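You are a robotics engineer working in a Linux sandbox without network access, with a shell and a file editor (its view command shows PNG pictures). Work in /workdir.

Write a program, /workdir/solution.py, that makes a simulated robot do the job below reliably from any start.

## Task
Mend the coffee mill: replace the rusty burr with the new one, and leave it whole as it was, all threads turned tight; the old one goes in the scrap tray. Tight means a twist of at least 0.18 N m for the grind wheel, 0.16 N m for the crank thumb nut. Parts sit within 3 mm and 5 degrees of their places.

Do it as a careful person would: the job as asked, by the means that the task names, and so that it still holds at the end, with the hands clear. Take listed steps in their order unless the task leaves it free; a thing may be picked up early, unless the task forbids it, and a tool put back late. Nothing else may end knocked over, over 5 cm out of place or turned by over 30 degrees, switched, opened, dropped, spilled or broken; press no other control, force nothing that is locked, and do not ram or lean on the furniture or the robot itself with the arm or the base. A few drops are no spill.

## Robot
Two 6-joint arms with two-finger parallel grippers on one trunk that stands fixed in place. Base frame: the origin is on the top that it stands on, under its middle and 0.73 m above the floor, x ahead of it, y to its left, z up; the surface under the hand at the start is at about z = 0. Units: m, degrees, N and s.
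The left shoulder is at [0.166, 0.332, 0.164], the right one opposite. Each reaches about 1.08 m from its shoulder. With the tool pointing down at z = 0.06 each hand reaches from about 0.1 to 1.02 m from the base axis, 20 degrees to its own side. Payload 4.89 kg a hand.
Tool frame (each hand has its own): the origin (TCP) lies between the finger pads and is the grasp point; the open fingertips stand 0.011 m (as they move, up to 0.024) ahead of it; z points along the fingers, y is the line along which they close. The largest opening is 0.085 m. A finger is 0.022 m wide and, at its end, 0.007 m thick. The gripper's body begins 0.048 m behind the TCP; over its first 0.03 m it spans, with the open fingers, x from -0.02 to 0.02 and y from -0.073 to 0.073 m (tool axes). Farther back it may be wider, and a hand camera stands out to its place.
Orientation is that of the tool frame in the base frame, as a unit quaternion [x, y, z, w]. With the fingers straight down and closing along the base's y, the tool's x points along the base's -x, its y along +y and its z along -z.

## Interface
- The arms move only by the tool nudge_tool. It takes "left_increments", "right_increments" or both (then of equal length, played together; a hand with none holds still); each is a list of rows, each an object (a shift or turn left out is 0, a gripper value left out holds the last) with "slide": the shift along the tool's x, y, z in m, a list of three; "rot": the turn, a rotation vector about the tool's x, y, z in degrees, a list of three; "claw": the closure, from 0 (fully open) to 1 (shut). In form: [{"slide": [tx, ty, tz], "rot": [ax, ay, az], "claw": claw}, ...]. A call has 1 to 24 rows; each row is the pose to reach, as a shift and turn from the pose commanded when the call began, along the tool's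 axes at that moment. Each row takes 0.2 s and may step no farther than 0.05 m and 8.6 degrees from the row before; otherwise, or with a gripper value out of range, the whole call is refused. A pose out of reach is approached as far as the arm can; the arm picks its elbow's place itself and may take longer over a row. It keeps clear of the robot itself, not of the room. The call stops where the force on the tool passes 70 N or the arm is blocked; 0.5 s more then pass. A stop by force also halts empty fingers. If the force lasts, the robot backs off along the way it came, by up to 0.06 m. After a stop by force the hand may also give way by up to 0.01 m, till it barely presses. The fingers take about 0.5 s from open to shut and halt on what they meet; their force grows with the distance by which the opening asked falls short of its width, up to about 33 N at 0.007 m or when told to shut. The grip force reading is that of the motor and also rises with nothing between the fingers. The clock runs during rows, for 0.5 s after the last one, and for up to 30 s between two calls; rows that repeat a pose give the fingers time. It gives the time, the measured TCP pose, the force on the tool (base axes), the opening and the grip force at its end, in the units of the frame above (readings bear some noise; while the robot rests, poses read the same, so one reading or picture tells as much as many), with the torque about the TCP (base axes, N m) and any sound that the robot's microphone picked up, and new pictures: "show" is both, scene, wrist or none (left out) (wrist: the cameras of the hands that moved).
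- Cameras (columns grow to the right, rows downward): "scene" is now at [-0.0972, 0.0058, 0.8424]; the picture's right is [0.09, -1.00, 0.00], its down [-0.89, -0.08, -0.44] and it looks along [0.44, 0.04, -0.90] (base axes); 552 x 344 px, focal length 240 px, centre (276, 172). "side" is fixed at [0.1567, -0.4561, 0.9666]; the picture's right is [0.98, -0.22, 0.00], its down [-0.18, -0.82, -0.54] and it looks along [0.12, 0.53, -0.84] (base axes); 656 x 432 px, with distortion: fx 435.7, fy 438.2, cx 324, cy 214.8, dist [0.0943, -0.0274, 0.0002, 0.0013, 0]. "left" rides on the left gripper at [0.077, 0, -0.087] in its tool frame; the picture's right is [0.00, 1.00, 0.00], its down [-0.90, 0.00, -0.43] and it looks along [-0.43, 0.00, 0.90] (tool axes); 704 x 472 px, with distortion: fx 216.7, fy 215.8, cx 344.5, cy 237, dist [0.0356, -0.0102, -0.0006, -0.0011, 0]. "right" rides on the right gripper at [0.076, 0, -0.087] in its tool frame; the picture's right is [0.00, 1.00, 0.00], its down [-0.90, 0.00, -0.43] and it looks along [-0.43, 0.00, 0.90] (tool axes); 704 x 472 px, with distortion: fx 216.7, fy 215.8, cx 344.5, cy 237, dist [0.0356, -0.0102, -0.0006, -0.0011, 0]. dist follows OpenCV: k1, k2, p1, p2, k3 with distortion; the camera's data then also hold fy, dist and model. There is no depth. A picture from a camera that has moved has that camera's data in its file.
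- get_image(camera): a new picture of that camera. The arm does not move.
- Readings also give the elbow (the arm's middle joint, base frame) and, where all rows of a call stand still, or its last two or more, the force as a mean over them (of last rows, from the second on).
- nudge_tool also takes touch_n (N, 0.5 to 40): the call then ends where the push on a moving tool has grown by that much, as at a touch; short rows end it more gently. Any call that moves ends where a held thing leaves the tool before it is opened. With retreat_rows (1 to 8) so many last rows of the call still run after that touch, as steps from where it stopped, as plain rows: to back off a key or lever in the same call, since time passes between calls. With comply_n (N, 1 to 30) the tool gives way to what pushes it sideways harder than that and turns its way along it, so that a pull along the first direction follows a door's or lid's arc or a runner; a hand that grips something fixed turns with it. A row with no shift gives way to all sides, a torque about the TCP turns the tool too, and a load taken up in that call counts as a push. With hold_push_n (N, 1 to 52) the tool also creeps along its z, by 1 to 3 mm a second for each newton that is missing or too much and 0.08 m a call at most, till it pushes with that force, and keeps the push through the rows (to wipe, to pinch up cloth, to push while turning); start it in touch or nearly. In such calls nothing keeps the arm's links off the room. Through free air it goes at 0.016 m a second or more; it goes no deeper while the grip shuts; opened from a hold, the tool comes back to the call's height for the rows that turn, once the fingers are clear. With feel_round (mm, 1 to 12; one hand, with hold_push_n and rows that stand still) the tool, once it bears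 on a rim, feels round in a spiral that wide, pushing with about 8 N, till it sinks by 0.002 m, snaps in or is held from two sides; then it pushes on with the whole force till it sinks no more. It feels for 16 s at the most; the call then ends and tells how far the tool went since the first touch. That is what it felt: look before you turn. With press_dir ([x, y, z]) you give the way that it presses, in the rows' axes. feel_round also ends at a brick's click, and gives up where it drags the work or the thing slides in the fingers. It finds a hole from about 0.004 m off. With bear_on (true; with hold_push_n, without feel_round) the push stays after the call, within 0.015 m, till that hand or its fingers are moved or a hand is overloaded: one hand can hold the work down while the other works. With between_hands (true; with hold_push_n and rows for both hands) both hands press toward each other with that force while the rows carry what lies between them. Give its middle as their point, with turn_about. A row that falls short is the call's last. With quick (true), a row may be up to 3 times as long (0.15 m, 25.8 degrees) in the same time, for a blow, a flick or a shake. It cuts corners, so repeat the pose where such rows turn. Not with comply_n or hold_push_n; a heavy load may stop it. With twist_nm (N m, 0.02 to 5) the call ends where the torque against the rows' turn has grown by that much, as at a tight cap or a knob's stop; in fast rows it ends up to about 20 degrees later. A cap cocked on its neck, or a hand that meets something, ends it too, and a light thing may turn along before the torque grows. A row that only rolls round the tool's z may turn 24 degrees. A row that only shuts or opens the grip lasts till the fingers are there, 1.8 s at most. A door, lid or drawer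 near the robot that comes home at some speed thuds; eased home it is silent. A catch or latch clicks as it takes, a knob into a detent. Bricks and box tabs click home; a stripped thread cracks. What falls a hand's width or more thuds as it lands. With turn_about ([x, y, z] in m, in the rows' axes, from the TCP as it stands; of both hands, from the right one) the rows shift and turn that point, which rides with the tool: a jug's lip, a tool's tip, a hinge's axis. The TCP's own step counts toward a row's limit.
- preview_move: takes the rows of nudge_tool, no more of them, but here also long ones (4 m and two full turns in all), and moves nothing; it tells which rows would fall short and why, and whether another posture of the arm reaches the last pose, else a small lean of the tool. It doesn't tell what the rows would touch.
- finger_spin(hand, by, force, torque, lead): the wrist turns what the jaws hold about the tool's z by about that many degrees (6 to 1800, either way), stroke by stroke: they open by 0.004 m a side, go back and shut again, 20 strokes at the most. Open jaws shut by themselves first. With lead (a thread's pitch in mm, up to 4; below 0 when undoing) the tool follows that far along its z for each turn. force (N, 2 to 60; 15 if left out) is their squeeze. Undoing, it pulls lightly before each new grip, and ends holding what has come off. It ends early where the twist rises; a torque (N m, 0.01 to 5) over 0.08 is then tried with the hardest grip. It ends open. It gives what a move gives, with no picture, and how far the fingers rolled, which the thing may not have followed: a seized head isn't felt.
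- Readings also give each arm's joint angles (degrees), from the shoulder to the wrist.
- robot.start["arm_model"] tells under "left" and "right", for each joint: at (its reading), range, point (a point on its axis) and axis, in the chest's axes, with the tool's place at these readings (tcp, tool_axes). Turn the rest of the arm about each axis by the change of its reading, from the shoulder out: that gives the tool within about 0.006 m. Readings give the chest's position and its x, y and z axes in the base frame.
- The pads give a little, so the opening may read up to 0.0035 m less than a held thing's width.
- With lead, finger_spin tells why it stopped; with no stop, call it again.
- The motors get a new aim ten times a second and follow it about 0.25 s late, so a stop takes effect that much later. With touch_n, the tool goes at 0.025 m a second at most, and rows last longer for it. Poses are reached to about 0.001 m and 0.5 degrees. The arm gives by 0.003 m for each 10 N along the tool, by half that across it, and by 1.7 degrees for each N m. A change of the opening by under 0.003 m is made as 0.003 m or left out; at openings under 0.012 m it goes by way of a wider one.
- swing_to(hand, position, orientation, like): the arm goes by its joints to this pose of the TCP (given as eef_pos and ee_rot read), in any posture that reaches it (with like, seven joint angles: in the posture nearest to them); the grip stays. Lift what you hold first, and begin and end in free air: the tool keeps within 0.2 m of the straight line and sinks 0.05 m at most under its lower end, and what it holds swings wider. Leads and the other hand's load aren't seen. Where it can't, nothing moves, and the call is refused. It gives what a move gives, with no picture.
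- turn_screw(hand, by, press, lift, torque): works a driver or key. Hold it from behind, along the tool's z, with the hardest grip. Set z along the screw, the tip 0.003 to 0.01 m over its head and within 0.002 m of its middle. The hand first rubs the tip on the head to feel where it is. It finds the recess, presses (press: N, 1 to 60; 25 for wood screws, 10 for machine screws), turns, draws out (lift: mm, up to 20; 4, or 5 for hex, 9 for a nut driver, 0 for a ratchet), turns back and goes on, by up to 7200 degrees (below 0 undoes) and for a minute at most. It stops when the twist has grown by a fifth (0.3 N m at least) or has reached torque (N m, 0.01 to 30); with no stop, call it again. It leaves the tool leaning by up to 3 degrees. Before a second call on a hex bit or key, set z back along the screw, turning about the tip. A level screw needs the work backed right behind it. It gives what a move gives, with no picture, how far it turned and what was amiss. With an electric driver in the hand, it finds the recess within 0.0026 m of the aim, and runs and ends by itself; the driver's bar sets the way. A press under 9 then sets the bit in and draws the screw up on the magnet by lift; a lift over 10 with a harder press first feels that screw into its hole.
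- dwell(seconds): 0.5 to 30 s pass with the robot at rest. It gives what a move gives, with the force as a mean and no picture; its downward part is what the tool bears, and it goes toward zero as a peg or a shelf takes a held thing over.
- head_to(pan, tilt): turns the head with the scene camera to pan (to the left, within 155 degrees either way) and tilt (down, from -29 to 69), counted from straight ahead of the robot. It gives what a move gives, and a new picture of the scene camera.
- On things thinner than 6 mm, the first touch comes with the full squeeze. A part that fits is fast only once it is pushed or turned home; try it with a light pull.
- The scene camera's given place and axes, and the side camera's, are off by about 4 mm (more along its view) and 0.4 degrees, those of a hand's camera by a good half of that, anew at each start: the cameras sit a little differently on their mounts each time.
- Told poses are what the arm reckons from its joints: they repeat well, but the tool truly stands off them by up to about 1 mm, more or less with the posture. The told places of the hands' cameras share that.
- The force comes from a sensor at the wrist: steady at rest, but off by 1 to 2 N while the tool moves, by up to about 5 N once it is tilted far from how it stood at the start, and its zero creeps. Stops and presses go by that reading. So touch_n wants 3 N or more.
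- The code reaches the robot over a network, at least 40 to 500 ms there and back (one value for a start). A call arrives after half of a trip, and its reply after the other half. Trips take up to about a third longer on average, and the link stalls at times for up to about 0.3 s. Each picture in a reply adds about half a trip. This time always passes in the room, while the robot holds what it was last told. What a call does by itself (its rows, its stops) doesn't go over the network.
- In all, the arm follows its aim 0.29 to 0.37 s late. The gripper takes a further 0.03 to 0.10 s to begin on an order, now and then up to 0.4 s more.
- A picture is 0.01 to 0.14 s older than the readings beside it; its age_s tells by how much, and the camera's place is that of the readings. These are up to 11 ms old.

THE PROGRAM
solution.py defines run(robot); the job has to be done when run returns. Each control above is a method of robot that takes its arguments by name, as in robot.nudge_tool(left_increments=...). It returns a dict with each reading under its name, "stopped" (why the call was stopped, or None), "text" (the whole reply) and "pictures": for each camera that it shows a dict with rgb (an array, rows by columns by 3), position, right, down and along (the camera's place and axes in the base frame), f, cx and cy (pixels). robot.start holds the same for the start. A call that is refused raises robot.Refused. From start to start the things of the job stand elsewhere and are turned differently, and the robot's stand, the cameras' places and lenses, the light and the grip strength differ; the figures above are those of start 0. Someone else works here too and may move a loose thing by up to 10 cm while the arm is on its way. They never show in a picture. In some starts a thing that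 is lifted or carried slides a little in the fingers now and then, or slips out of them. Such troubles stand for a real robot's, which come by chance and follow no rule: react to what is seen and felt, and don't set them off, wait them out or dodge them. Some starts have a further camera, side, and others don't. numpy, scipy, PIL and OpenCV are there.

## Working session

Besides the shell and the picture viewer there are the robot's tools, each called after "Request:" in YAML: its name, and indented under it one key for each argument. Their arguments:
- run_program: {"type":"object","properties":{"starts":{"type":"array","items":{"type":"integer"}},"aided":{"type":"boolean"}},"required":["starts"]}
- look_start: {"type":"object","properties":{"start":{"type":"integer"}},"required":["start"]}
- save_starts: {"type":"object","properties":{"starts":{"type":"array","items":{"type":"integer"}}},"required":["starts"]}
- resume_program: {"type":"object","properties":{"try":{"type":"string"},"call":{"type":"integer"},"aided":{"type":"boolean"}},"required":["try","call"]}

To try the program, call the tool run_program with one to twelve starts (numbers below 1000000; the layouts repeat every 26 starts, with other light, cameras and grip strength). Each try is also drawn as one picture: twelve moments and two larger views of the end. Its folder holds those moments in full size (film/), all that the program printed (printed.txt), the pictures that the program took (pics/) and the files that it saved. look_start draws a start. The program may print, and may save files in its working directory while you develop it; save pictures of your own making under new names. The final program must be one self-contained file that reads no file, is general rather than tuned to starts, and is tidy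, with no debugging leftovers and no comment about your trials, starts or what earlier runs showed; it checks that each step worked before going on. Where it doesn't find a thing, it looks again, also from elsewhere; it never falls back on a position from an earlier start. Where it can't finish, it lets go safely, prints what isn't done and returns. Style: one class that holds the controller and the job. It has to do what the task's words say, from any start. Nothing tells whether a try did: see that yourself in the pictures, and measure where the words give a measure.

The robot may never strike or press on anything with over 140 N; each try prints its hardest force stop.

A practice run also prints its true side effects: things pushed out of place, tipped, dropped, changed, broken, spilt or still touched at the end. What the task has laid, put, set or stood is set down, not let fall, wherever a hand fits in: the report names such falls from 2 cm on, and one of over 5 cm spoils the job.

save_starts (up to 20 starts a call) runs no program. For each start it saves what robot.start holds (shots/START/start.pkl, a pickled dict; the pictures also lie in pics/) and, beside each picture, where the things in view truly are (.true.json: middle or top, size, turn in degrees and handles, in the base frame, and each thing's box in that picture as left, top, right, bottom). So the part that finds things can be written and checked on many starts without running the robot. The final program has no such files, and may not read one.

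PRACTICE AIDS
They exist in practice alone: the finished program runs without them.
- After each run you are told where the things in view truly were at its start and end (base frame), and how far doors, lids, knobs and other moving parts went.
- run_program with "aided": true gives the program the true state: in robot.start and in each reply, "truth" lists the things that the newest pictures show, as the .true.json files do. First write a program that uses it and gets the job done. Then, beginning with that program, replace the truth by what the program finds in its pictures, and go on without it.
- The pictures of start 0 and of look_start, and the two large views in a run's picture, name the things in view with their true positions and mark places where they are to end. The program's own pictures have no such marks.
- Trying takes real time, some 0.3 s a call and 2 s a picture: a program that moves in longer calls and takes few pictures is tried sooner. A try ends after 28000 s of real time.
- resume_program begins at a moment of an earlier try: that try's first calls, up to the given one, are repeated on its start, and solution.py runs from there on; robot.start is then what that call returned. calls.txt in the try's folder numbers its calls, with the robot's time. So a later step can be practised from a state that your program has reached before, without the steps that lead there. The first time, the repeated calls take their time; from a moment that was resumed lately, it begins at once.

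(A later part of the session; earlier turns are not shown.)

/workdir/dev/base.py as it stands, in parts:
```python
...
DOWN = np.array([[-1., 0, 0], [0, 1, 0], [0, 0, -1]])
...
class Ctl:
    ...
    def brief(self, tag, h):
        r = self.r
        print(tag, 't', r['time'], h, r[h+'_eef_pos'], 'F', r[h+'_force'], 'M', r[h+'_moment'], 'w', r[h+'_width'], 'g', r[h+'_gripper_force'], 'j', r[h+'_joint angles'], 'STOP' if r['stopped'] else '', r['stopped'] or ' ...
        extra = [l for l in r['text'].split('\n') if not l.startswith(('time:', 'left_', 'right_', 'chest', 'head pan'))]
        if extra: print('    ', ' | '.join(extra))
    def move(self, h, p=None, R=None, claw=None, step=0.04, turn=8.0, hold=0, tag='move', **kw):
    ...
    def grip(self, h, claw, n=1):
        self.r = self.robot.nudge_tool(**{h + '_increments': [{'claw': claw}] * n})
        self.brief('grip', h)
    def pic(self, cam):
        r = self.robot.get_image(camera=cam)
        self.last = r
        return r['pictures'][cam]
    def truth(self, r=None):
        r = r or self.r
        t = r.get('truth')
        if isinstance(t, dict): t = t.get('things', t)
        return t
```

View /tmp/m.png

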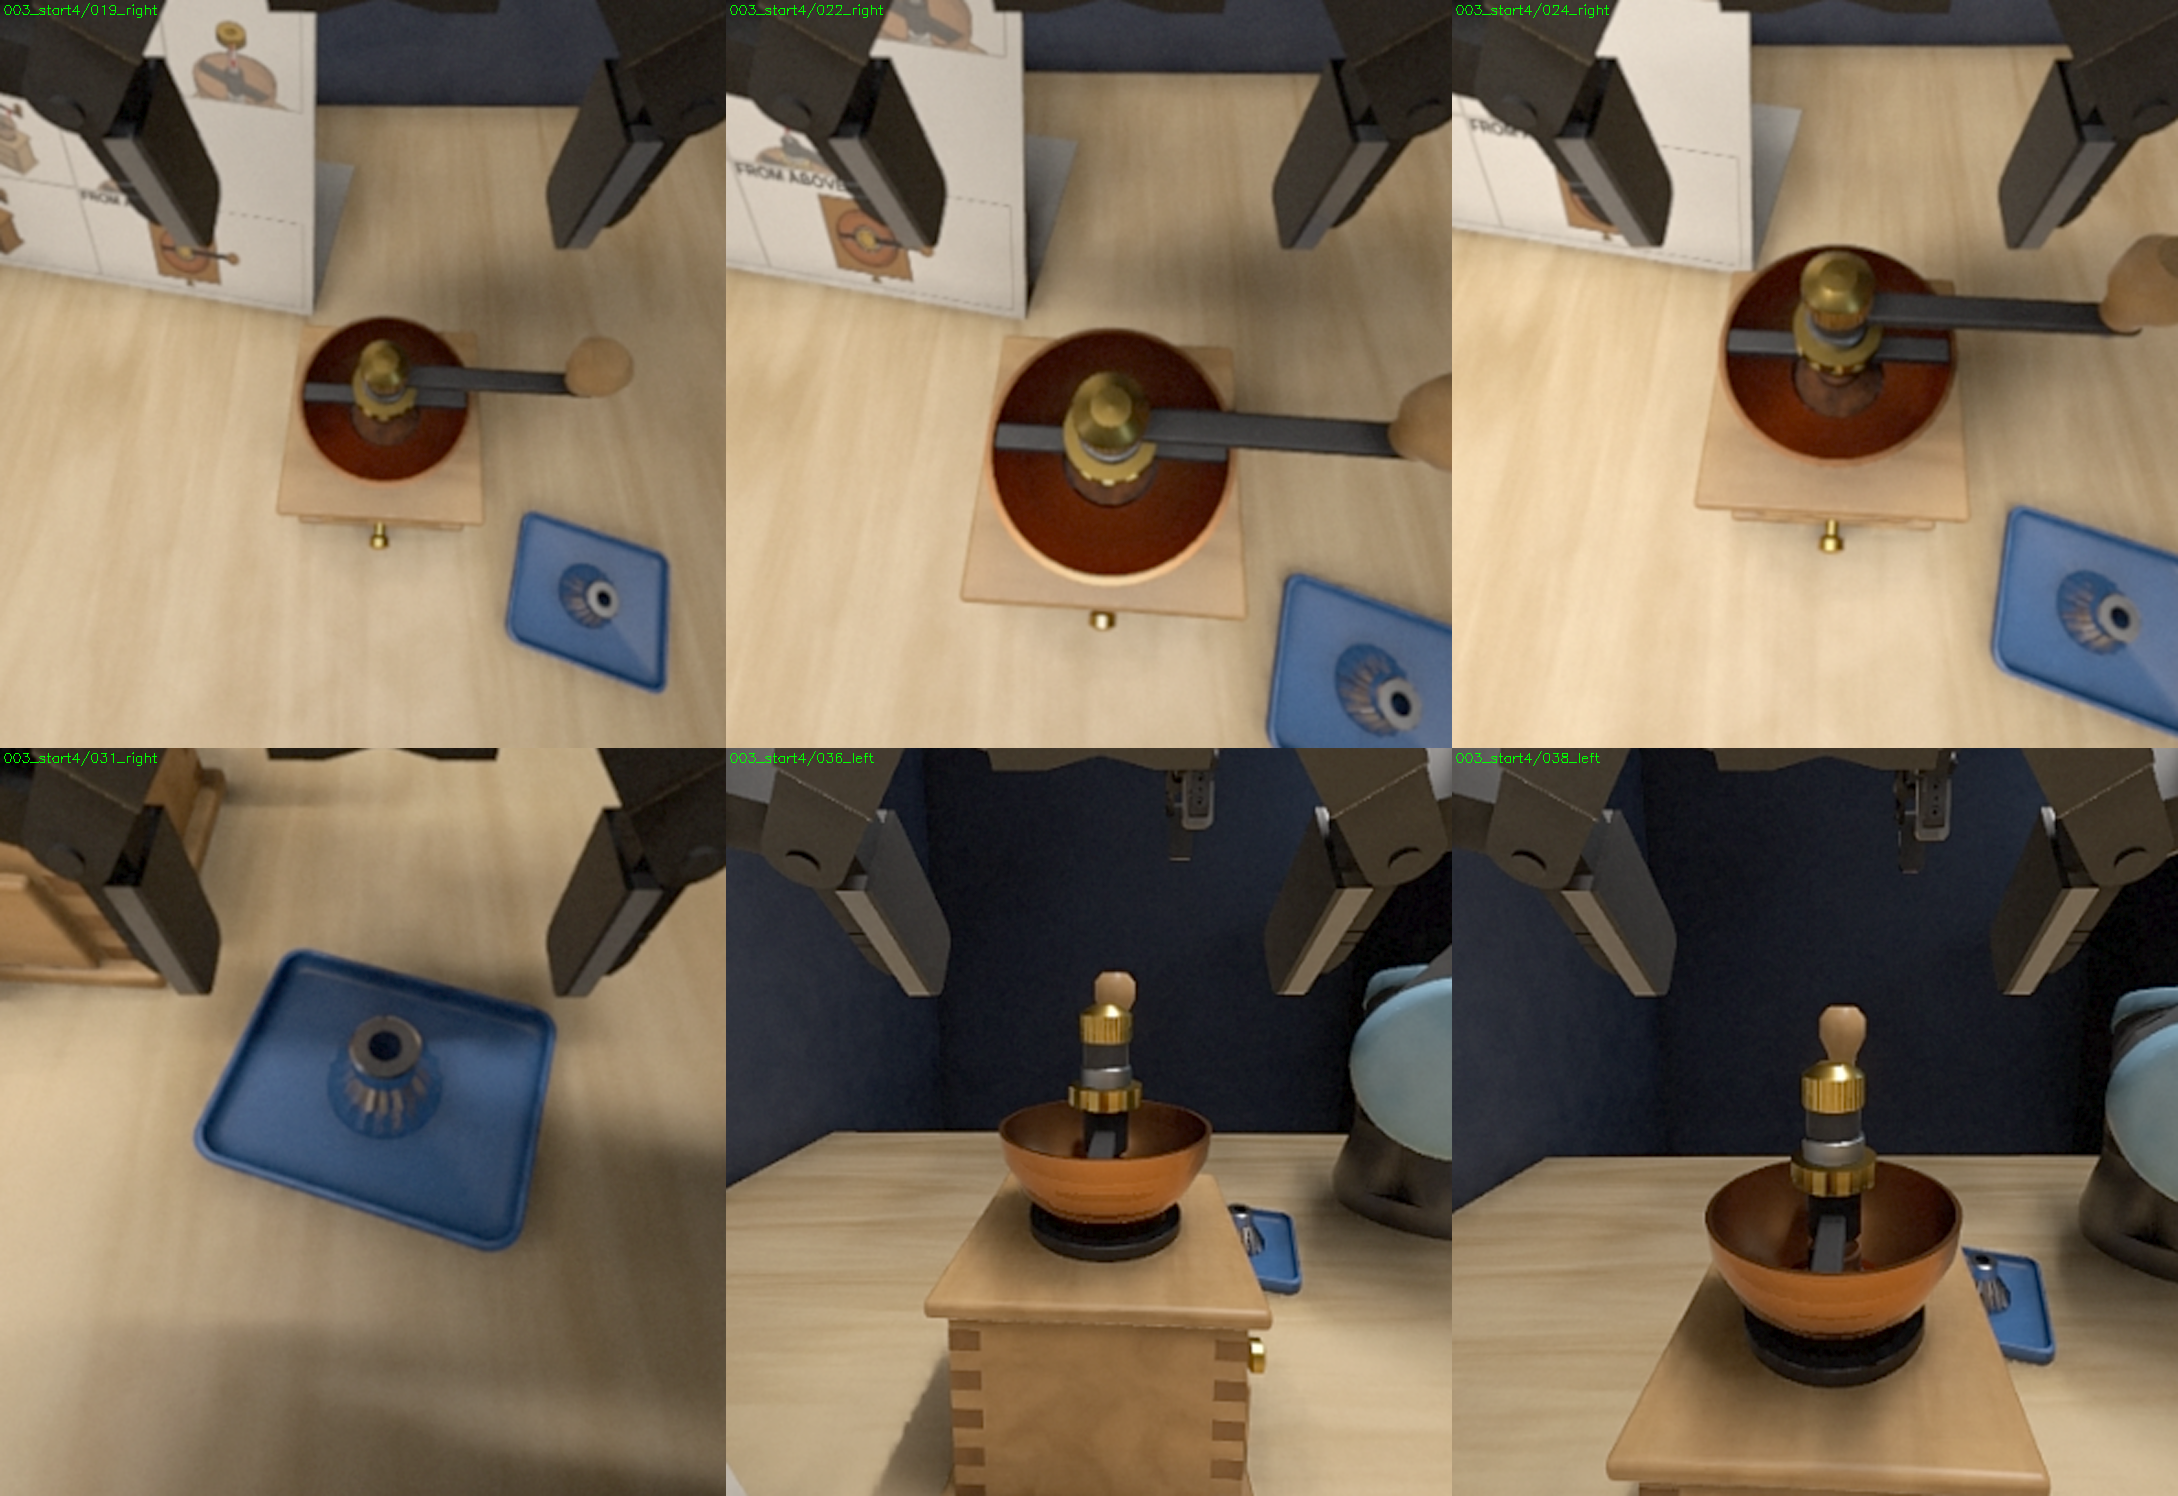

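```bash
cd /workdir; cat >> dev/base.py <<'E'
    def show(self, cam, *names):
        self.pic(cam)
        for t in self.truth(self.last):
            if not names or any(n in t['name'] for n in names):
                print('   T', t['name'], t.get('centre'), t.get('yaw'), t.get('tilt'), t.get('foot_top_z'))
    def spin(self, h, **kw):
        self.r = self.robot.finger_spin(hand=h, **kw)
        self.brief('spin', h)
    def dwell(self, h, s=0.5):
        self.r = self.robot.dwell(seconds=s)
        self.brief('dwell', h)
def claw(w): return float(np.clip(1 - w / 0.085, 0, 1))
E
cat > dev/e2.py <<'E'
def run(robot):
    c = Ctl(robot)
    h='right'
    m = np.array([0.368,-0.18,0])
    c.move('left', [0.45,0.3,0.35], DOWN)
    c.move(h, [0.5,-0.33,0.33], DOWN)
    c.move(h, [0.5,-0.33,0.04], DOWN)
    for w in (0.085,0.06,0.045,0.034,0.022,0.0):
        c.grip(h, claw(w))
        c.move(h, [0.5,-0.33,0.0], DOWN, step=0.002, touch_n=4, tag='touch')
        c.dwell(h)
        c.move(h, [0.5,-0.33,0.035], DOWN)
    c.move(h, [0.5,-0.33,0.3], DOWN, claw=claw(0.04))
    c.move(h, m+[0,0,0.3], DOWN)
    c.move(h, m+[0,0,0.219], DOWN, hold=1)
    c.move(h, m+[0,0,0.219], DOWN, hold=1)
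    c.show(h,'nut','body','crank')
    c.grip(h, 1.0)
    c.dwell(h)
    c.show(h,'nut','body','crank')
    for i in range(4):
        c.spin(h, by=-180, force=30, lead=-1.5)
        c.show(h,'nut','body','crank')
E
cat dev/base.py dev/e2.py > solution.py
```

```text
(no output)
```

Request:
run_program:
  starts: [4]
  aided: true

```text
start 4: the program ran to its end; ended at 150 s after 43 calls; force stops 0; side effects: none; picture: runs/004_start4/film.png
truly, at the start (base frame, m): coffee mill body middle [0.368, -0.18, 0.102], turned -93.0 degrees; new burr middle [0.259, -0.331, 0.02], turned -107.0 degrees; mill hopper middle [0.368, -0.18, 0.133], turned -93.0 degrees; lock collar middle [0.368, -0.18, 0.176], turned -93.0 degrees; mill crank middle [0.366, -0.23, 0.203], turned -93.0 degrees; grind wheel middle [0.368, -0.18, 0.168], turned -93.0 degrees; crank thumb nut middle [0.368, -0.18, 0.201], turned -93.0 degrees; rusty burr middle [0.368, -0.18, 0.119], turned -93.0 degrees; cmill scrap top [0.274, 0.375, 0.004], turned -60.0 degrees; coffee mill leaflet middle [0.62, 0.079, 0.133], turned -100.0 degrees
truly, at the end (base frame, m): coffee mill body middle [0.368, -0.18, 0.102], turned -93.0 degrees; new burr middle [0.259, -0.331, 0.02], turned -107.0 degrees; mill hopper middle [0.368, -0.18, 0.133], turned -93.0 degrees; lock collar middle [0.368, -0.18, 0.177], turned -92.0 degrees; mill crank middle [0.366, -0.231, 0.2], turned -93.0 degrees; grind wheel middle [0.368, -0.18, 0.168], turned -92.0 degrees; crank thumb nut middle [0.368, -0.18, 0.203], turned -109.0 degrees; rusty burr middle [0.368, -0.18, 0.119], turned -93.0 degrees; cmill scrap top [0.274, 0.375, 0.004], turned -60.0 degrees; coffee mill drawer middle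 [0.347, -0.179, 0.028], slid to 0.0 (shut 0.0, open 0.06); blue parts tray middle [0.259, -0.331, 0.006], turned -107.0 degrees; coffee mill leaflet middle [0.62, 0.079, 0.133], turned -100.0 degrees; scrap tray middle [0.274, 0.375, 0.015], turned -60.0 degrees
truly, parts that move: coffee mill drawer slides from 0 (shut) to 60 (open) mm: 0 at the start, 0 to 0 on the way, 0 at the end
e t 47.1 right [0.3687, -0.1796, 0.2188] F [0.5, -0.8, -0.5] M [0.12, 0.04, 0.01] w 0.04 g 0.0 j [18.1, -14.4, 0.0, 121.3, 106.7, 90.3, 17.9]  
     right joints allow a turn about the tool's z of: [150.0, -190.0]
   T coffee mill body [0.368, -0.18, 0.102] -93.0 0 [0.0, 0.204]
   T mill crank [0.366, -0.23, 0.203] -93.0 0 [0.181, 0.226]
   T crank thumb nut [0.368, -0.18, 0.201] -93.0 0 [0.193, 0.21]
grip t 48.4 right [0.3686, -0.1801, 0.2187] F [-0.1, -3.1, 0.0] M [0.01, 0.01, 0.0] w 0.024 g 39.4 j [18.1, -14.4, 0.0, 121.4, 106.6, 90.4, 17.8]  
     right joints allow a turn about the tool's z of: [150.0, -190.0]
dwell t 49.5 right [0.3686, -0.1801, 0.2187] F [-0.2, -2.7, 0.4] M [-0.02, 0.01, 0.0] w 0.024 g 40.1 j [18.1, -14.4, 0.0, 121.4, 106.6, 90.4, 17.8]  
   T coffee mill body [0.368, -0.18, 0.102] -93.0 0 [0.0, 0.204]
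   T mill crank [0.366, -0.229, 0.203] -93.0 0 [0.181, 0.226]
   T crank thumb nut [0.368, -0.18, 0.201] -93.0 0 [0.193, 0.21]
spin t 80.1 right [0.3685, -0.1803, 0.2187] F [-0.2, -0.3, -0.3] M [0.05, -0.05, -0.01] w 0.036 g 0.1 j [17.9, -14.5, 0.0, 121.4, 106.5, 90.2, 18.4]  
     fingers rolled: -180.0 | strokes: 4
   T coffee mill body [0.368, -0.18, 0.102] -93.0 0 [0.0, 0.204]
   T mill crank [0.368, -0.23, 0.203] -91.0 1 [0.179, 0.226]
   T crank thumb nut [0.368, -0.18, 0.202] 72.0 0 [0.193, 0.21]
spin t 103.7 right [0.3678, -0.1804, 0.2191] F [0.1, -0.5, -0.3] M [0.08, -0.02, 0.0] w 0.0348 g 0.1 j [17.8, -14.5, 0.0, 121.3, 106.1, 89.9, 18.5]  
     fingers rolled: -180.0 | strokes: 3
   T coffee mill body [0.368, -0.18, 0.102] -93.0 0 [0.0, 0.204]
   T mill crank [0.367, -0.23, 0.202] -91.0 3 [0.177, 0.227]
   T crank thumb nut [0.368, -0.18, 0.202] -108.0 0 [0.194, 0.211]
spin t 126.4 right [0.3687, -0.1804, 0.2196] F [0.0, -0.7, -0.6] M [0.11, -0.01, -0.01] w 0.0348 g 0.0 j [17.6, -14.3, 0.0, 121.0, 105.7, 89.8, 18.5]  
     fingers rolled: -180.0 | strokes: 3
   T coffee mill body [0.368, -0.18, 0.102] -92.0 0 [0.0, 0.204]
   T mill crank [0.366, -0.23, 0.201] -92.0 4 [0.174, 0.227]
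   T crank thumb nut [0.368, -0.18, 0.203] 71.0 0 [0.194, 0.211]
spin t 149.5 right [0.3689, -0.1804, 0.2201] F [-0.3, -0.8, -0.1] M [0.1, -0.05, -0.02] w 0.0348 g 0.0 j [17.6, -14.1, 0.0, 120.7, 105.4, 89.7, 18.7]  
     fingers rolled: -180.0 | strokes: 3
   T coffee mill body [0.368, -0.18, 0.102] -93.0 0 [0.0, 0.204]
   T mill crank [0.366, -0.231, 0.2] -93.0 4 [0.173, 0.227]
   T crank thumb nut [0.368, -0.18, 0.203] -109.0 0 [0.195, 0.212]
```

```bash
cd /workdir; grep -v "joints allow a turn about the tool's z of: \[[-0-9., ]*\]$" runs/004*/printed.txt | cut -c1-230; grep -A1 spin runs/004*/printed.txt | grep -v spin
```

```text
move t 1.9 left [0.45, 0.3006, 0.3507] F [-0.2, 0.0, 0.1] M [0.01, -0.06, -0.02] w 0.0853 g 0.0 j [-2.2, -14.5, 0.0, 102.1, 87.6, 89.9, -2.3]  
move t 3.5 right [0.4995, -0.3299, 0.3296] F [0.0, -0.8, 0.1] M [0.11, -0.03, 0.0] w 0.0853 g 0.0 j [-5.8, -8.6, 0.0, 100.4, 91.9, 90.0, -5.6]  
move t 5.8 right [0.4999, -0.3305, 0.04] F [0.4, -0.8, 0.2] M [0.1, 0.05, 0.0] w 0.0853 g 0.0 j [-5.9, 10.4, 0.0, 129.6, 139.9, 90.0, -6.2]  
grip t 6.7 right [0.4999, -0.3304, 0.0401] F [0.2, -0.9, 0.3] M [0.11, 0.03, 0.01] w 0.0853 g 0.0 j [-5.8, 10.3, 0.0, 129.6, 139.9, 90.0, -6.1]  
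touch t 10.8 right [0.5001, -0.3301, 0.0116] F [-0.1, 0.0, 0.6] M [-0.02, -0.04, 0.01] w 0.0853 g 0.1 j [-5.8, 14.3, 0.0, 130.9, 145.3, 90.0, -6.1] STOP stopped in row 17 (right hand): the force on the tool changed by as much as w
     right joints allow a turn about the tool's z of: [180.0, -170.0] | stopped in row 17 (right hand): the force on the tool changed by as much as was asked; the commanded pose now lies on the row's line, as far along as the tool
dwell t 11.9 right [0.5001, -0.3301, 0.0116] F [-0.1, -0.1, 0.4] M [0.01, -0.03, 0.02] w 0.0853 g 0.6 j [-5.8, 14.3, 0.0, 130.9, 145.3, 90.0, -6.1]  
move t 12.8 right [0.4998, -0.3303, 0.0357] F [-0.2, -0.4, -0.4] M [0.05, -0.04, -0.01] w 0.0853 g 0.1 j [-5.8, 10.9, 0.0, 129.9, 140.8, 90.0, -5.6]  
grip t 14.0 right [0.4998, -0.3303, 0.0356] F [0.0, -0.2, -0.3] M [0.01, -0.02, -0.02] w 0.0604 g 0.1 j [-5.8, 10.9, 0.0, 129.9, 140.8, 90.0, -5.6]  
touch t 16.6 right [0.4996, -0.3294, 0.0197] F [0.0, -0.1, 0.6] M [0.01, 0.01, 0.01] w 0.0604 g 0.7 j [-5.7, 13.2, 0.0, 130.6, 143.8, 90.0, -5.5] STOP stopped in row 10 (right hand): the force on the tool changed by as much as was
     right joints allow a turn about the tool's z of: [180.0, -170.0] | stopped in row 10 (right hand): the force on the tool changed by as much as was asked; the commanded pose now lies on the row's line, as far along as the tool
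dwell t 17.7 right [0.4997, -0.3295, 0.0197] F [0.2, -0.3, 0.6] M [0.03, 0.05, -0.01] w 0.0604 g 0.1 j [-5.7, 13.2, 0.0, 130.6, 143.8, 90.0, -5.5]  
move t 18.6 right [0.4999, -0.3304, 0.0348] F [-0.1, -0.3, -0.6] M [0.05, -0.02, -0.01] w 0.0604 g 0.0 j [-5.9, 11.0, 0.0, 129.9, 141.0, 90.0, -5.7]  
grip t 19.8 right [0.4999, -0.3304, 0.0348] F [-0.1, -0.3, -0.5] M [0.04, -0.02, -0.02] w 0.0452 g 0.1 j [-5.9, 11.0, 0.0, 129.9, 141.0, 90.0, -5.7]  
touch t 22.1 right [0.4998, -0.3302, 0.0225] F [0.0, -0.4, 1.1] M [0.04, -0.01, -0.01] w 0.0452 g 0.3 j [-5.8, 12.7, 0.0, 130.5, 143.3, 90.0, -5.6] STOP stopped in row 9 (right hand): the force on the tool changed by as much as wa
     right joints allow a turn about the tool's z of: [180.0, -170.0] | stopped in row 9 (right hand): the force on the tool changed by as much as was asked; the commanded pose now lies on the row's line, as far along as the tool 
dwell t 23.3 right [0.4998, -0.3302, 0.0225] F [0.1, -0.2, 0.4] M [0.01, 0.0, 0.0] w 0.0452 g 0.1 j [-5.8, 12.7, 0.0, 130.5, 143.3, 90.0, -5.6]  
move t 24.2 right [0.5001, -0.3298, 0.0347] F [0.0, -0.6, -0.1] M [0.1, -0.02, -0.02] w 0.0452 g 0.0 j [-5.8, 11.1, 0.0, 129.9, 141.0, 90.0, -6.1]  
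grip t 25.3 right [0.4999, -0.3299, 0.0346] F [-0.1, -0.5, -0.3] M [0.08, -0.03, -0.01] w 0.0344 g 0.2 j [-5.8, 11.1, 0.0, 129.9, 141.0, 90.0, -6.1]  
touch t 27.6 right [0.5005, -0.3301, 0.0239] F [0.3, -0.3, 0.6] M [0.03, -0.01, 0.01] w 0.0344 g 0.1 j [-5.8, 12.6, 0.0, 130.4, 143.0, 90.0, -6.1] STOP stopped in row 8 (right hand): the force on the tool changed by as much as was
     right joints allow a turn about the tool's z of: [180.0, -170.0] | stopped in row 8 (right hand): the force on the tool changed by as much as was asked; the commanded pose now lies on the row's line, as far along as the tool 
dwell t 28.7 right [0.5005, -0.3301, 0.0239] F [0.1, -0.3, 0.5] M [0.04, -0.02, 0.01] w 0.0344 g 0.0 j [-5.8, 12.6, 0.0, 130.4, 143.0, 90.0, -6.1]  
move t 29.6 right [0.4997, -0.3298, 0.0352] F [0.2, -0.8, -0.3] M [0.09, 0.04, -0.01] w 0.0344 g 0.1 j [-5.8, 11.0, 0.0, 129.9, 140.9, 90.0, -5.6]  
grip t 30.8 right [0.4993, -0.3294, 0.0354] F [0.3, -0.4, -0.4] M [0.04, 0.03, 0.0] w 0.0224 g 0.1 j [-5.7, 10.9, 0.0, 129.9, 140.9, 90.0, -5.5]  
touch t 32.9 right [0.5003, -0.3295, 0.0249] F [-0.2, -0.4, 0.8] M [0.04, -0.06, 0.02] w 0.0224 g 0.1 j [-5.7, 12.5, 0.0, 130.3, 142.8, 90.0, -5.5] STOP stopped in row 7 (right hand): the force on the tool changed by as much as wa
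     right joints allow a turn about the tool's z of: [180.0, -170.0] | stopped in row 7 (right hand): the force on the tool changed by as much as was asked; the commanded pose now lies on the row's line, as far along as the tool 
dwell t 34.0 right [0.5003, -0.3295, 0.0249] F [-0.2, -0.3, 0.5] M [0.04, -0.07, 0.02] w 0.0224 g 0.1 j [-5.7, 12.5, 0.0, 130.3, 142.8, 90.0, -5.5]  
move t 35.0 right [0.4999, -0.3306, 0.0348] F [-0.2, -0.4, -0.6] M [0.05, -0.04, 0.0] w 0.0224 g 0.1 j [-5.9, 11.0, 0.0, 129.9, 140.9, 90.0, -6.2]  
grip t 36.1 right [0.4998, -0.3305, 0.0351] F [0.0, -0.6, -0.8] M [0.09, -0.02, 0.0] w 0.0 g 28.7 j [-5.9, 11.0, 0.0, 129.9, 140.9, 90.0, -6.2]  
touch t 38.2 right [0.4997, -0.3307, 0.0246] F [0.4, -0.1, 0.5] M [0.02, 0.0, 0.0] w 0.0 g 28.2 j [-5.9, 12.4, 0.0, 130.4, 142.8, 90.0, -6.2] STOP stopped in row 7 (right hand): the force on the tool changed by as much as was aske
     right joints allow a turn about the tool's z of: [180.0, -170.0] | stopped in row 7 (right hand): the force on the tool changed by as much as was asked; the commanded pose now lies on the row's line, as far along as the tool 
dwell t 39.3 right [0.4997, -0.3307, 0.0246] F [-0.1, -0.2, 0.5] M [0.03, -0.02, 0.01] w 0.0 g 28.6 j [-5.9, 12.4, 0.0, 130.4, 142.8, 90.0, -6.2]  
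move t 40.2 right [0.5003, -0.3294, 0.0352] F [-0.3, -0.6, -0.4] M [0.08, -0.05, -0.02] w 0.0 g 28.3 j [-5.7, 11.0, 0.0, 129.8, 140.8, 90.0, -5.5]  
move t 42.4 right [0.5001, -0.3304, 0.3008] F [-0.1, -0.5, 0.0] M [0.07, -0.02, -0.02] w 0.04 g 0.1 j [-5.8, -8.2, 0.0, 104.3, 96.0, 90.1, -5.6]  
move t 44.5 right [0.3678, -0.1796, 0.2992] F [0.2, -0.5, -0.2] M [0.05, 0.02, 0.0] w 0.04 g 0.0 j [17.8, -17.1, 0.0, 111.3, 94.4, 89.9, 17.6]  
move t 46.0 right [0.3676, -0.1807, 0.2189] F [0.1, 0.1, 0.1] M [0.0, -0.01, 0.01] w 0.04 g 0.0 j [17.7, -14.8, 0.0, 121.7, 106.7, 89.8, 17.9]  
move t 47.1 right [0.3687, -0.1796, 0.2188] F [0.5, -0.8, -0.5] M [0.12, 0.04, 0.01] w 0.04 g 0.0 j [18.1, -14.4, 0.0, 121.3, 106.7, 90.3, 17.9]  
   T coffee mill body [0.368, -0.18, 0.102] -93.0 0 [0.0, 0.204]
   T mill crank [0.366, -0.23, 0.203] -93.0 0 [0.181, 0.226]
   T crank thumb nut [0.368, -0.18, 0.201] -93.0 0 [0.193, 0.21]
grip t 48.4 right [0.3686, -0.1801, 0.2187] F [-0.1, -3.1, 0.0] M [0.01, 0.01, 0.0] w 0.024 g 39.4 j [18.1, -14.4, 0.0, 121.4, 106.6, 90.4, 17.8]  
dwell t 49.5 right [0.3686, -0.1801, 0.2187] F [-0.2, -2.7, 0.4] M [-0.02, 0.01, 0.0] w 0.024 g 40.1 j [18.1, -14.4, 0.0, 121.4, 106.6, 90.4, 17.8]  
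   T coffee mill body [0.368, -0.18, 0.102] -93.0 0 [0.0, 0.204]
   T mill crank [0.366, -0.229, 0.203] -93.0 0 [0.181, 0.226]
   T crank thumb nut [0.368, -0.18, 0.201] -93.0 0 [0.193, 0.21]
spin t 80.1 right [0.3685, -0.1803, 0.2187] F [-0.2, -0.3, -0.3] M [0.05, -0.05, -0.01] w 0.036 g 0.1 j [17.9, -14.5, 0.0, 121.4, 106.5, 90.2, 18.4]  
     fingers rolled: -180.0 | strokes: 4
   T coffee mill body [0.368, -0.18, 0.102] -93.0 0 [0.0, 0.204]
   T mill crank [0.368, -0.23, 0.203] -91.0 1 [0.179, 0.226]
   T crank thumb nut [0.368, -0.18, 0.202] 72.0 0 [0.193, 0.21]
spin t 103.7 right [0.3678, -0.1804, 0.2191] F [0.1, -0.5, -0.3] M [0.08, -0.02, 0.0] w 0.0348 g 0.1 j [17.8, -14.5, 0.0, 121.3, 106.1, 89.9, 18.5]  
     fingers rolled: -180.0 | strokes: 3
   T coffee mill body [0.368, -0.18, 0.102] -93.0 0 [0.0, 0.204]
   T mill crank [0.367, -0.23, 0.202] -91.0 3 [0.177, 0.227]
   T crank thumb nut [0.368, -0.18, 0.202] -108.0 0 [0.194, 0.211]
spin t 126.4 right [0.3687, -0.1804, 0.2196] F [0.0, -0.7, -0.6] M [0.11, -0.01, -0.01] w 0.0348 g 0.0 j [17.6, -14.3, 0.0, 121.0, 105.7, 89.8, 18.5]  
     fingers rolled: -180.0 | strokes: 3
   T coffee mill body [0.368, -0.18, 0.102] -92.0 0 [0.0, 0.204]
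   T mill crank [0.366, -0.23, 0.201] -92.0 4 [0.174, 0.227]
   T crank thumb nut [0.368, -0.18, 0.203] 71.0 0 [0.194, 0.211]
spin t 149.5 right [0.3689, -0.1804, 0.2201] F [-0.3, -0.8, -0.1] M [0.1, -0.05, -0.02] w 0.0348 g 0.0 j [17.6, -14.1, 0.0, 120.7, 105.4, 89.7, 18.7]  
     fingers rolled: -180.0 | strokes: 3
   T coffee mill body [0.368, -0.18, 0.102] -93.0 0 [0.0, 0.204]
   T mill crank [0.366, -0.231, 0.2] -93.0 4 [0.173, 0.227]
   T crank thumb nut [0.368, -0.18, 0.203] -109.0 0 [0.195, 0.212]
     fingers rolled: -180.0 | strokes: 4
--
     fingers rolled: -180.0 | strokes: 3
--
     fingers rolled: -180.0 | strokes: 3
--
     fingers rolled: -180.0 | strokes: 3
```

```bash
cd /workdir; cat > dev/base.py <<'E'
import numpy as np, cv2, math, pickle, time
from scipy.spatial.transform import Rotation as Rot

DOWN = np.array([[-1., 0, 0], [0, 1, 0], [0, 0, -1]])
def rz(d): return Rot.from_euler('z', d, degrees=True).as_matrix()
def ry(d): return Rot.from_euler('y', d, degrees=True).as_matrix()
def rx(d): return Rot.from_euler('x', d, degrees=True).as_matrix()
def claw(w): return float(np.clip(1 - w / 0.0853, 0, 1))
def tip(w): return float(np.interp(w, [0, .022, .034, .045, .06, .085], [.0242, .0243, .0233, .0219, .0191, .011]))

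class Ctl:
    def __init__(self, robot):
        self.robot = robot
        self.r = robot.start
        self.aim = {h: (self.pos(h), self.rot(h)) for h in ('left', 'right')}
    def pos(self, h): return np.array(self.r[h + '_eef_pos'])
    def rot(self, h): return Rot.from_quat(self.r[h + '_ee_rot']).as_matrix()
    def brief(self, tag, h):
        r = self.r
        R = self.rot(h)
        e = (self.pos(h) - self.aim[h][0]) * 1000
        f = lambda v: ' '.join('%g' % x for x in v)
        print('%s t%.1f %s [%s] e[%.1f %.1f %.1f] lean[%.1f %.1f] F[%s] M[%s] w%.1f g%.0f j6 %.0f' % (tag, r['time'], h[0], f(r[h+'_eef_pos']), *e, math.degrees(R[0,2]), math.degrees(R[1,2]), f(r[h+'_force']), f(r[h+'_moment']), r[h+'_width']*1000, r[h+'_gripper_force'], r[h+'_joint angles'][6]))
        extra = [l for l in r['text'].split('\n') if not l.startswith(('time:', 'left_', 'right_', 'chest', 'head pan')) and 'joints allow' not in l]
        if extra: print('    ', ' | '.join(extra)[:400])
    def sync(self, h):
        self.aim[h] = (self.pos(h), self.rot(h))
    def play(self, h, poses, claws=None, tag='move', **kw):
        p0, R0 = self.aim[h]
        rows = [{'slide': (R0.T @ (p - p0)).tolist(), 'rot': Rot.from_matrix(R0.T @ R).as_rotvec(degrees=True).tolist()} for p, R in poses]
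        if claws is not None:
            for r in rows: r['claw'] = claws
        self.r = self.robot.nudge_tool(**{h + '_increments': rows}, **kw)
        self.aim[h] = poses[-1]
        if self.r['stopped'] or 'out of reach' in self.r['text'] or 'hold_push_n' in kw:
            d = poses[-1][0] - p0
            if np.linalg.norm(d) > 1e-6 and 'touch_n' in kw:
                d = d / np.linalg.norm(d)
                self.aim[h] = (p0 + d * (d @ (self.pos(h) - p0)), poses[-1][1])
            else:
                self.sync(h)
        self.brief(tag, h)
    def move(self, h, p=None, R=None, claw=None, step=0.045, turn=8.4, hold=0, tag='move', **kw):
        p0, R0 = self.aim[h]
        p = p0 if p is None else np.array(p, float)
        R = R0 if R is None else R
        rv = Rot.from_matrix(R0.T @ R).as_rotvec()
        n = max(1, math.ceil(np.linalg.norm(p - p0) / step), math.ceil(np.degrees(np.linalg.norm(rv)) / turn))
        poses = [(p0 + (p - p0) * i / n, R0 @ Rot.from_rotvec(rv * i / n).as_matrix()) for i in range(1, n + 1)]
        poses += [poses[-1]] * hold
        for i in range(0, len(poses), 24):
            self.play(h, poses[i:i + 24], claw, tag, **kw)
            if self.r['stopped']: break
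        return self.r
    def by(self, h, d, **kw):
        return self.move(h, self.aim[h][0] + np.array(d), **kw)
    def roll(self, h, deg, dz=0, rate=23.5, tag='roll', **kw):
        p0, R0 = self.aim[h]
        n = math.ceil(abs(deg) / rate)
        rows = [{'slide': [0, 0, dz * i / n], 'rot': [0, 0, deg * i / n]} for i in range(1, n + 1)]
        j0 = self.r[h + '_joint angles'][6]
        self.r = self.robot.nudge_tool(**{h + '_increments': rows}, **kw)
        if self.r['stopped']:
            f = (self.r[h + '_joint angles'][6] - j0) * (1 if h == 'right' else -1) / deg
        else: f = 1
        self.aim[h] = (p0 + R0[:, 2] * dz * f, R0 @ rz(deg * f))
        if 'hold_push_n' in kw: self.aim[h] = (np.r_[p0[:2], self.pos(h)[2]], self.aim[h][1])
        self.brief(tag, h)
    def grip(self, h, w, n=1):
        self.r = self.robot.nudge_tool(**{h + '_increments': [{'claw': claw(w)}] * n})
        self.brief('grip', h)
    def pic(self, cam):
        r = self.robot.get_image(camera=cam)
        self.last = r
        return r['pictures'][cam]
    def show(self, cam, *names):
        self.pic(cam)
        for t in self.last['truth']:
            if not names or any(n in t['name'] for n in names):
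                print('   T', t['name'], t.get('centre'), t.get('yaw'), t.get('tilt'), t.get('foot_top_z'))
    def where(self, name, r=None):
        for t in (r or self.last)['truth']:
            if name in t['name']: return t
    def spin(self, h, **kw):
        self.r = self.robot.finger_spin(hand=h, **kw)
        self.sync(h)
        self.brief('spin', h)
    def dwell(self, h, s=0.5):
        self.r = self.robot.dwell(seconds=s)
        self.brief('dwell', h)
E
cat > dev/e3.py <<'E'
def run(robot):
    c = Ctl(robot)
    h='right'
    m = np.array(c.where('mill body', robot.start)['centre']); m[2]=0
    c.move('left', [0.45,0.3,0.35], DOWN)
    c.move(h, m+[0,0,0.3], DOWN, claw=claw(0.04))
    for i in range(3): c.dwell(h)
    for i in range(4): c.by(h, [0.0003,0,0])
    for i in range(4): c.by(h, [-0.0003,0,0])
    c.move(h, m+[0,0,0.26], step=0.01)
    c.dwell(h)
    c.roll(h, 150 - c.r['right_joint angles'][6])
    c.move(h, m+[0,0,0.219], step=0.01)
    for i in range(5):
        c.grip(h, 0)
        c.roll(h, -300, -0.0008)
        c.show(h,'nut','body','crank')
        c.by(h, [0,0,0.0015])
        c.dwell(h)
        if c.r['right_force'][2] > -2: 
            break
        c.by(h, [0,0,-0.0015])
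        c.grip(h, 0.036)
        c.roll(h, 300)
    c.by(h, [0,0,0.03], step=0.005, touch_n=8)
    c.show(h,'nut','body','crank')
E
cat dev/base.py dev/e3.py > solution.py
```

```text
(no output)
```

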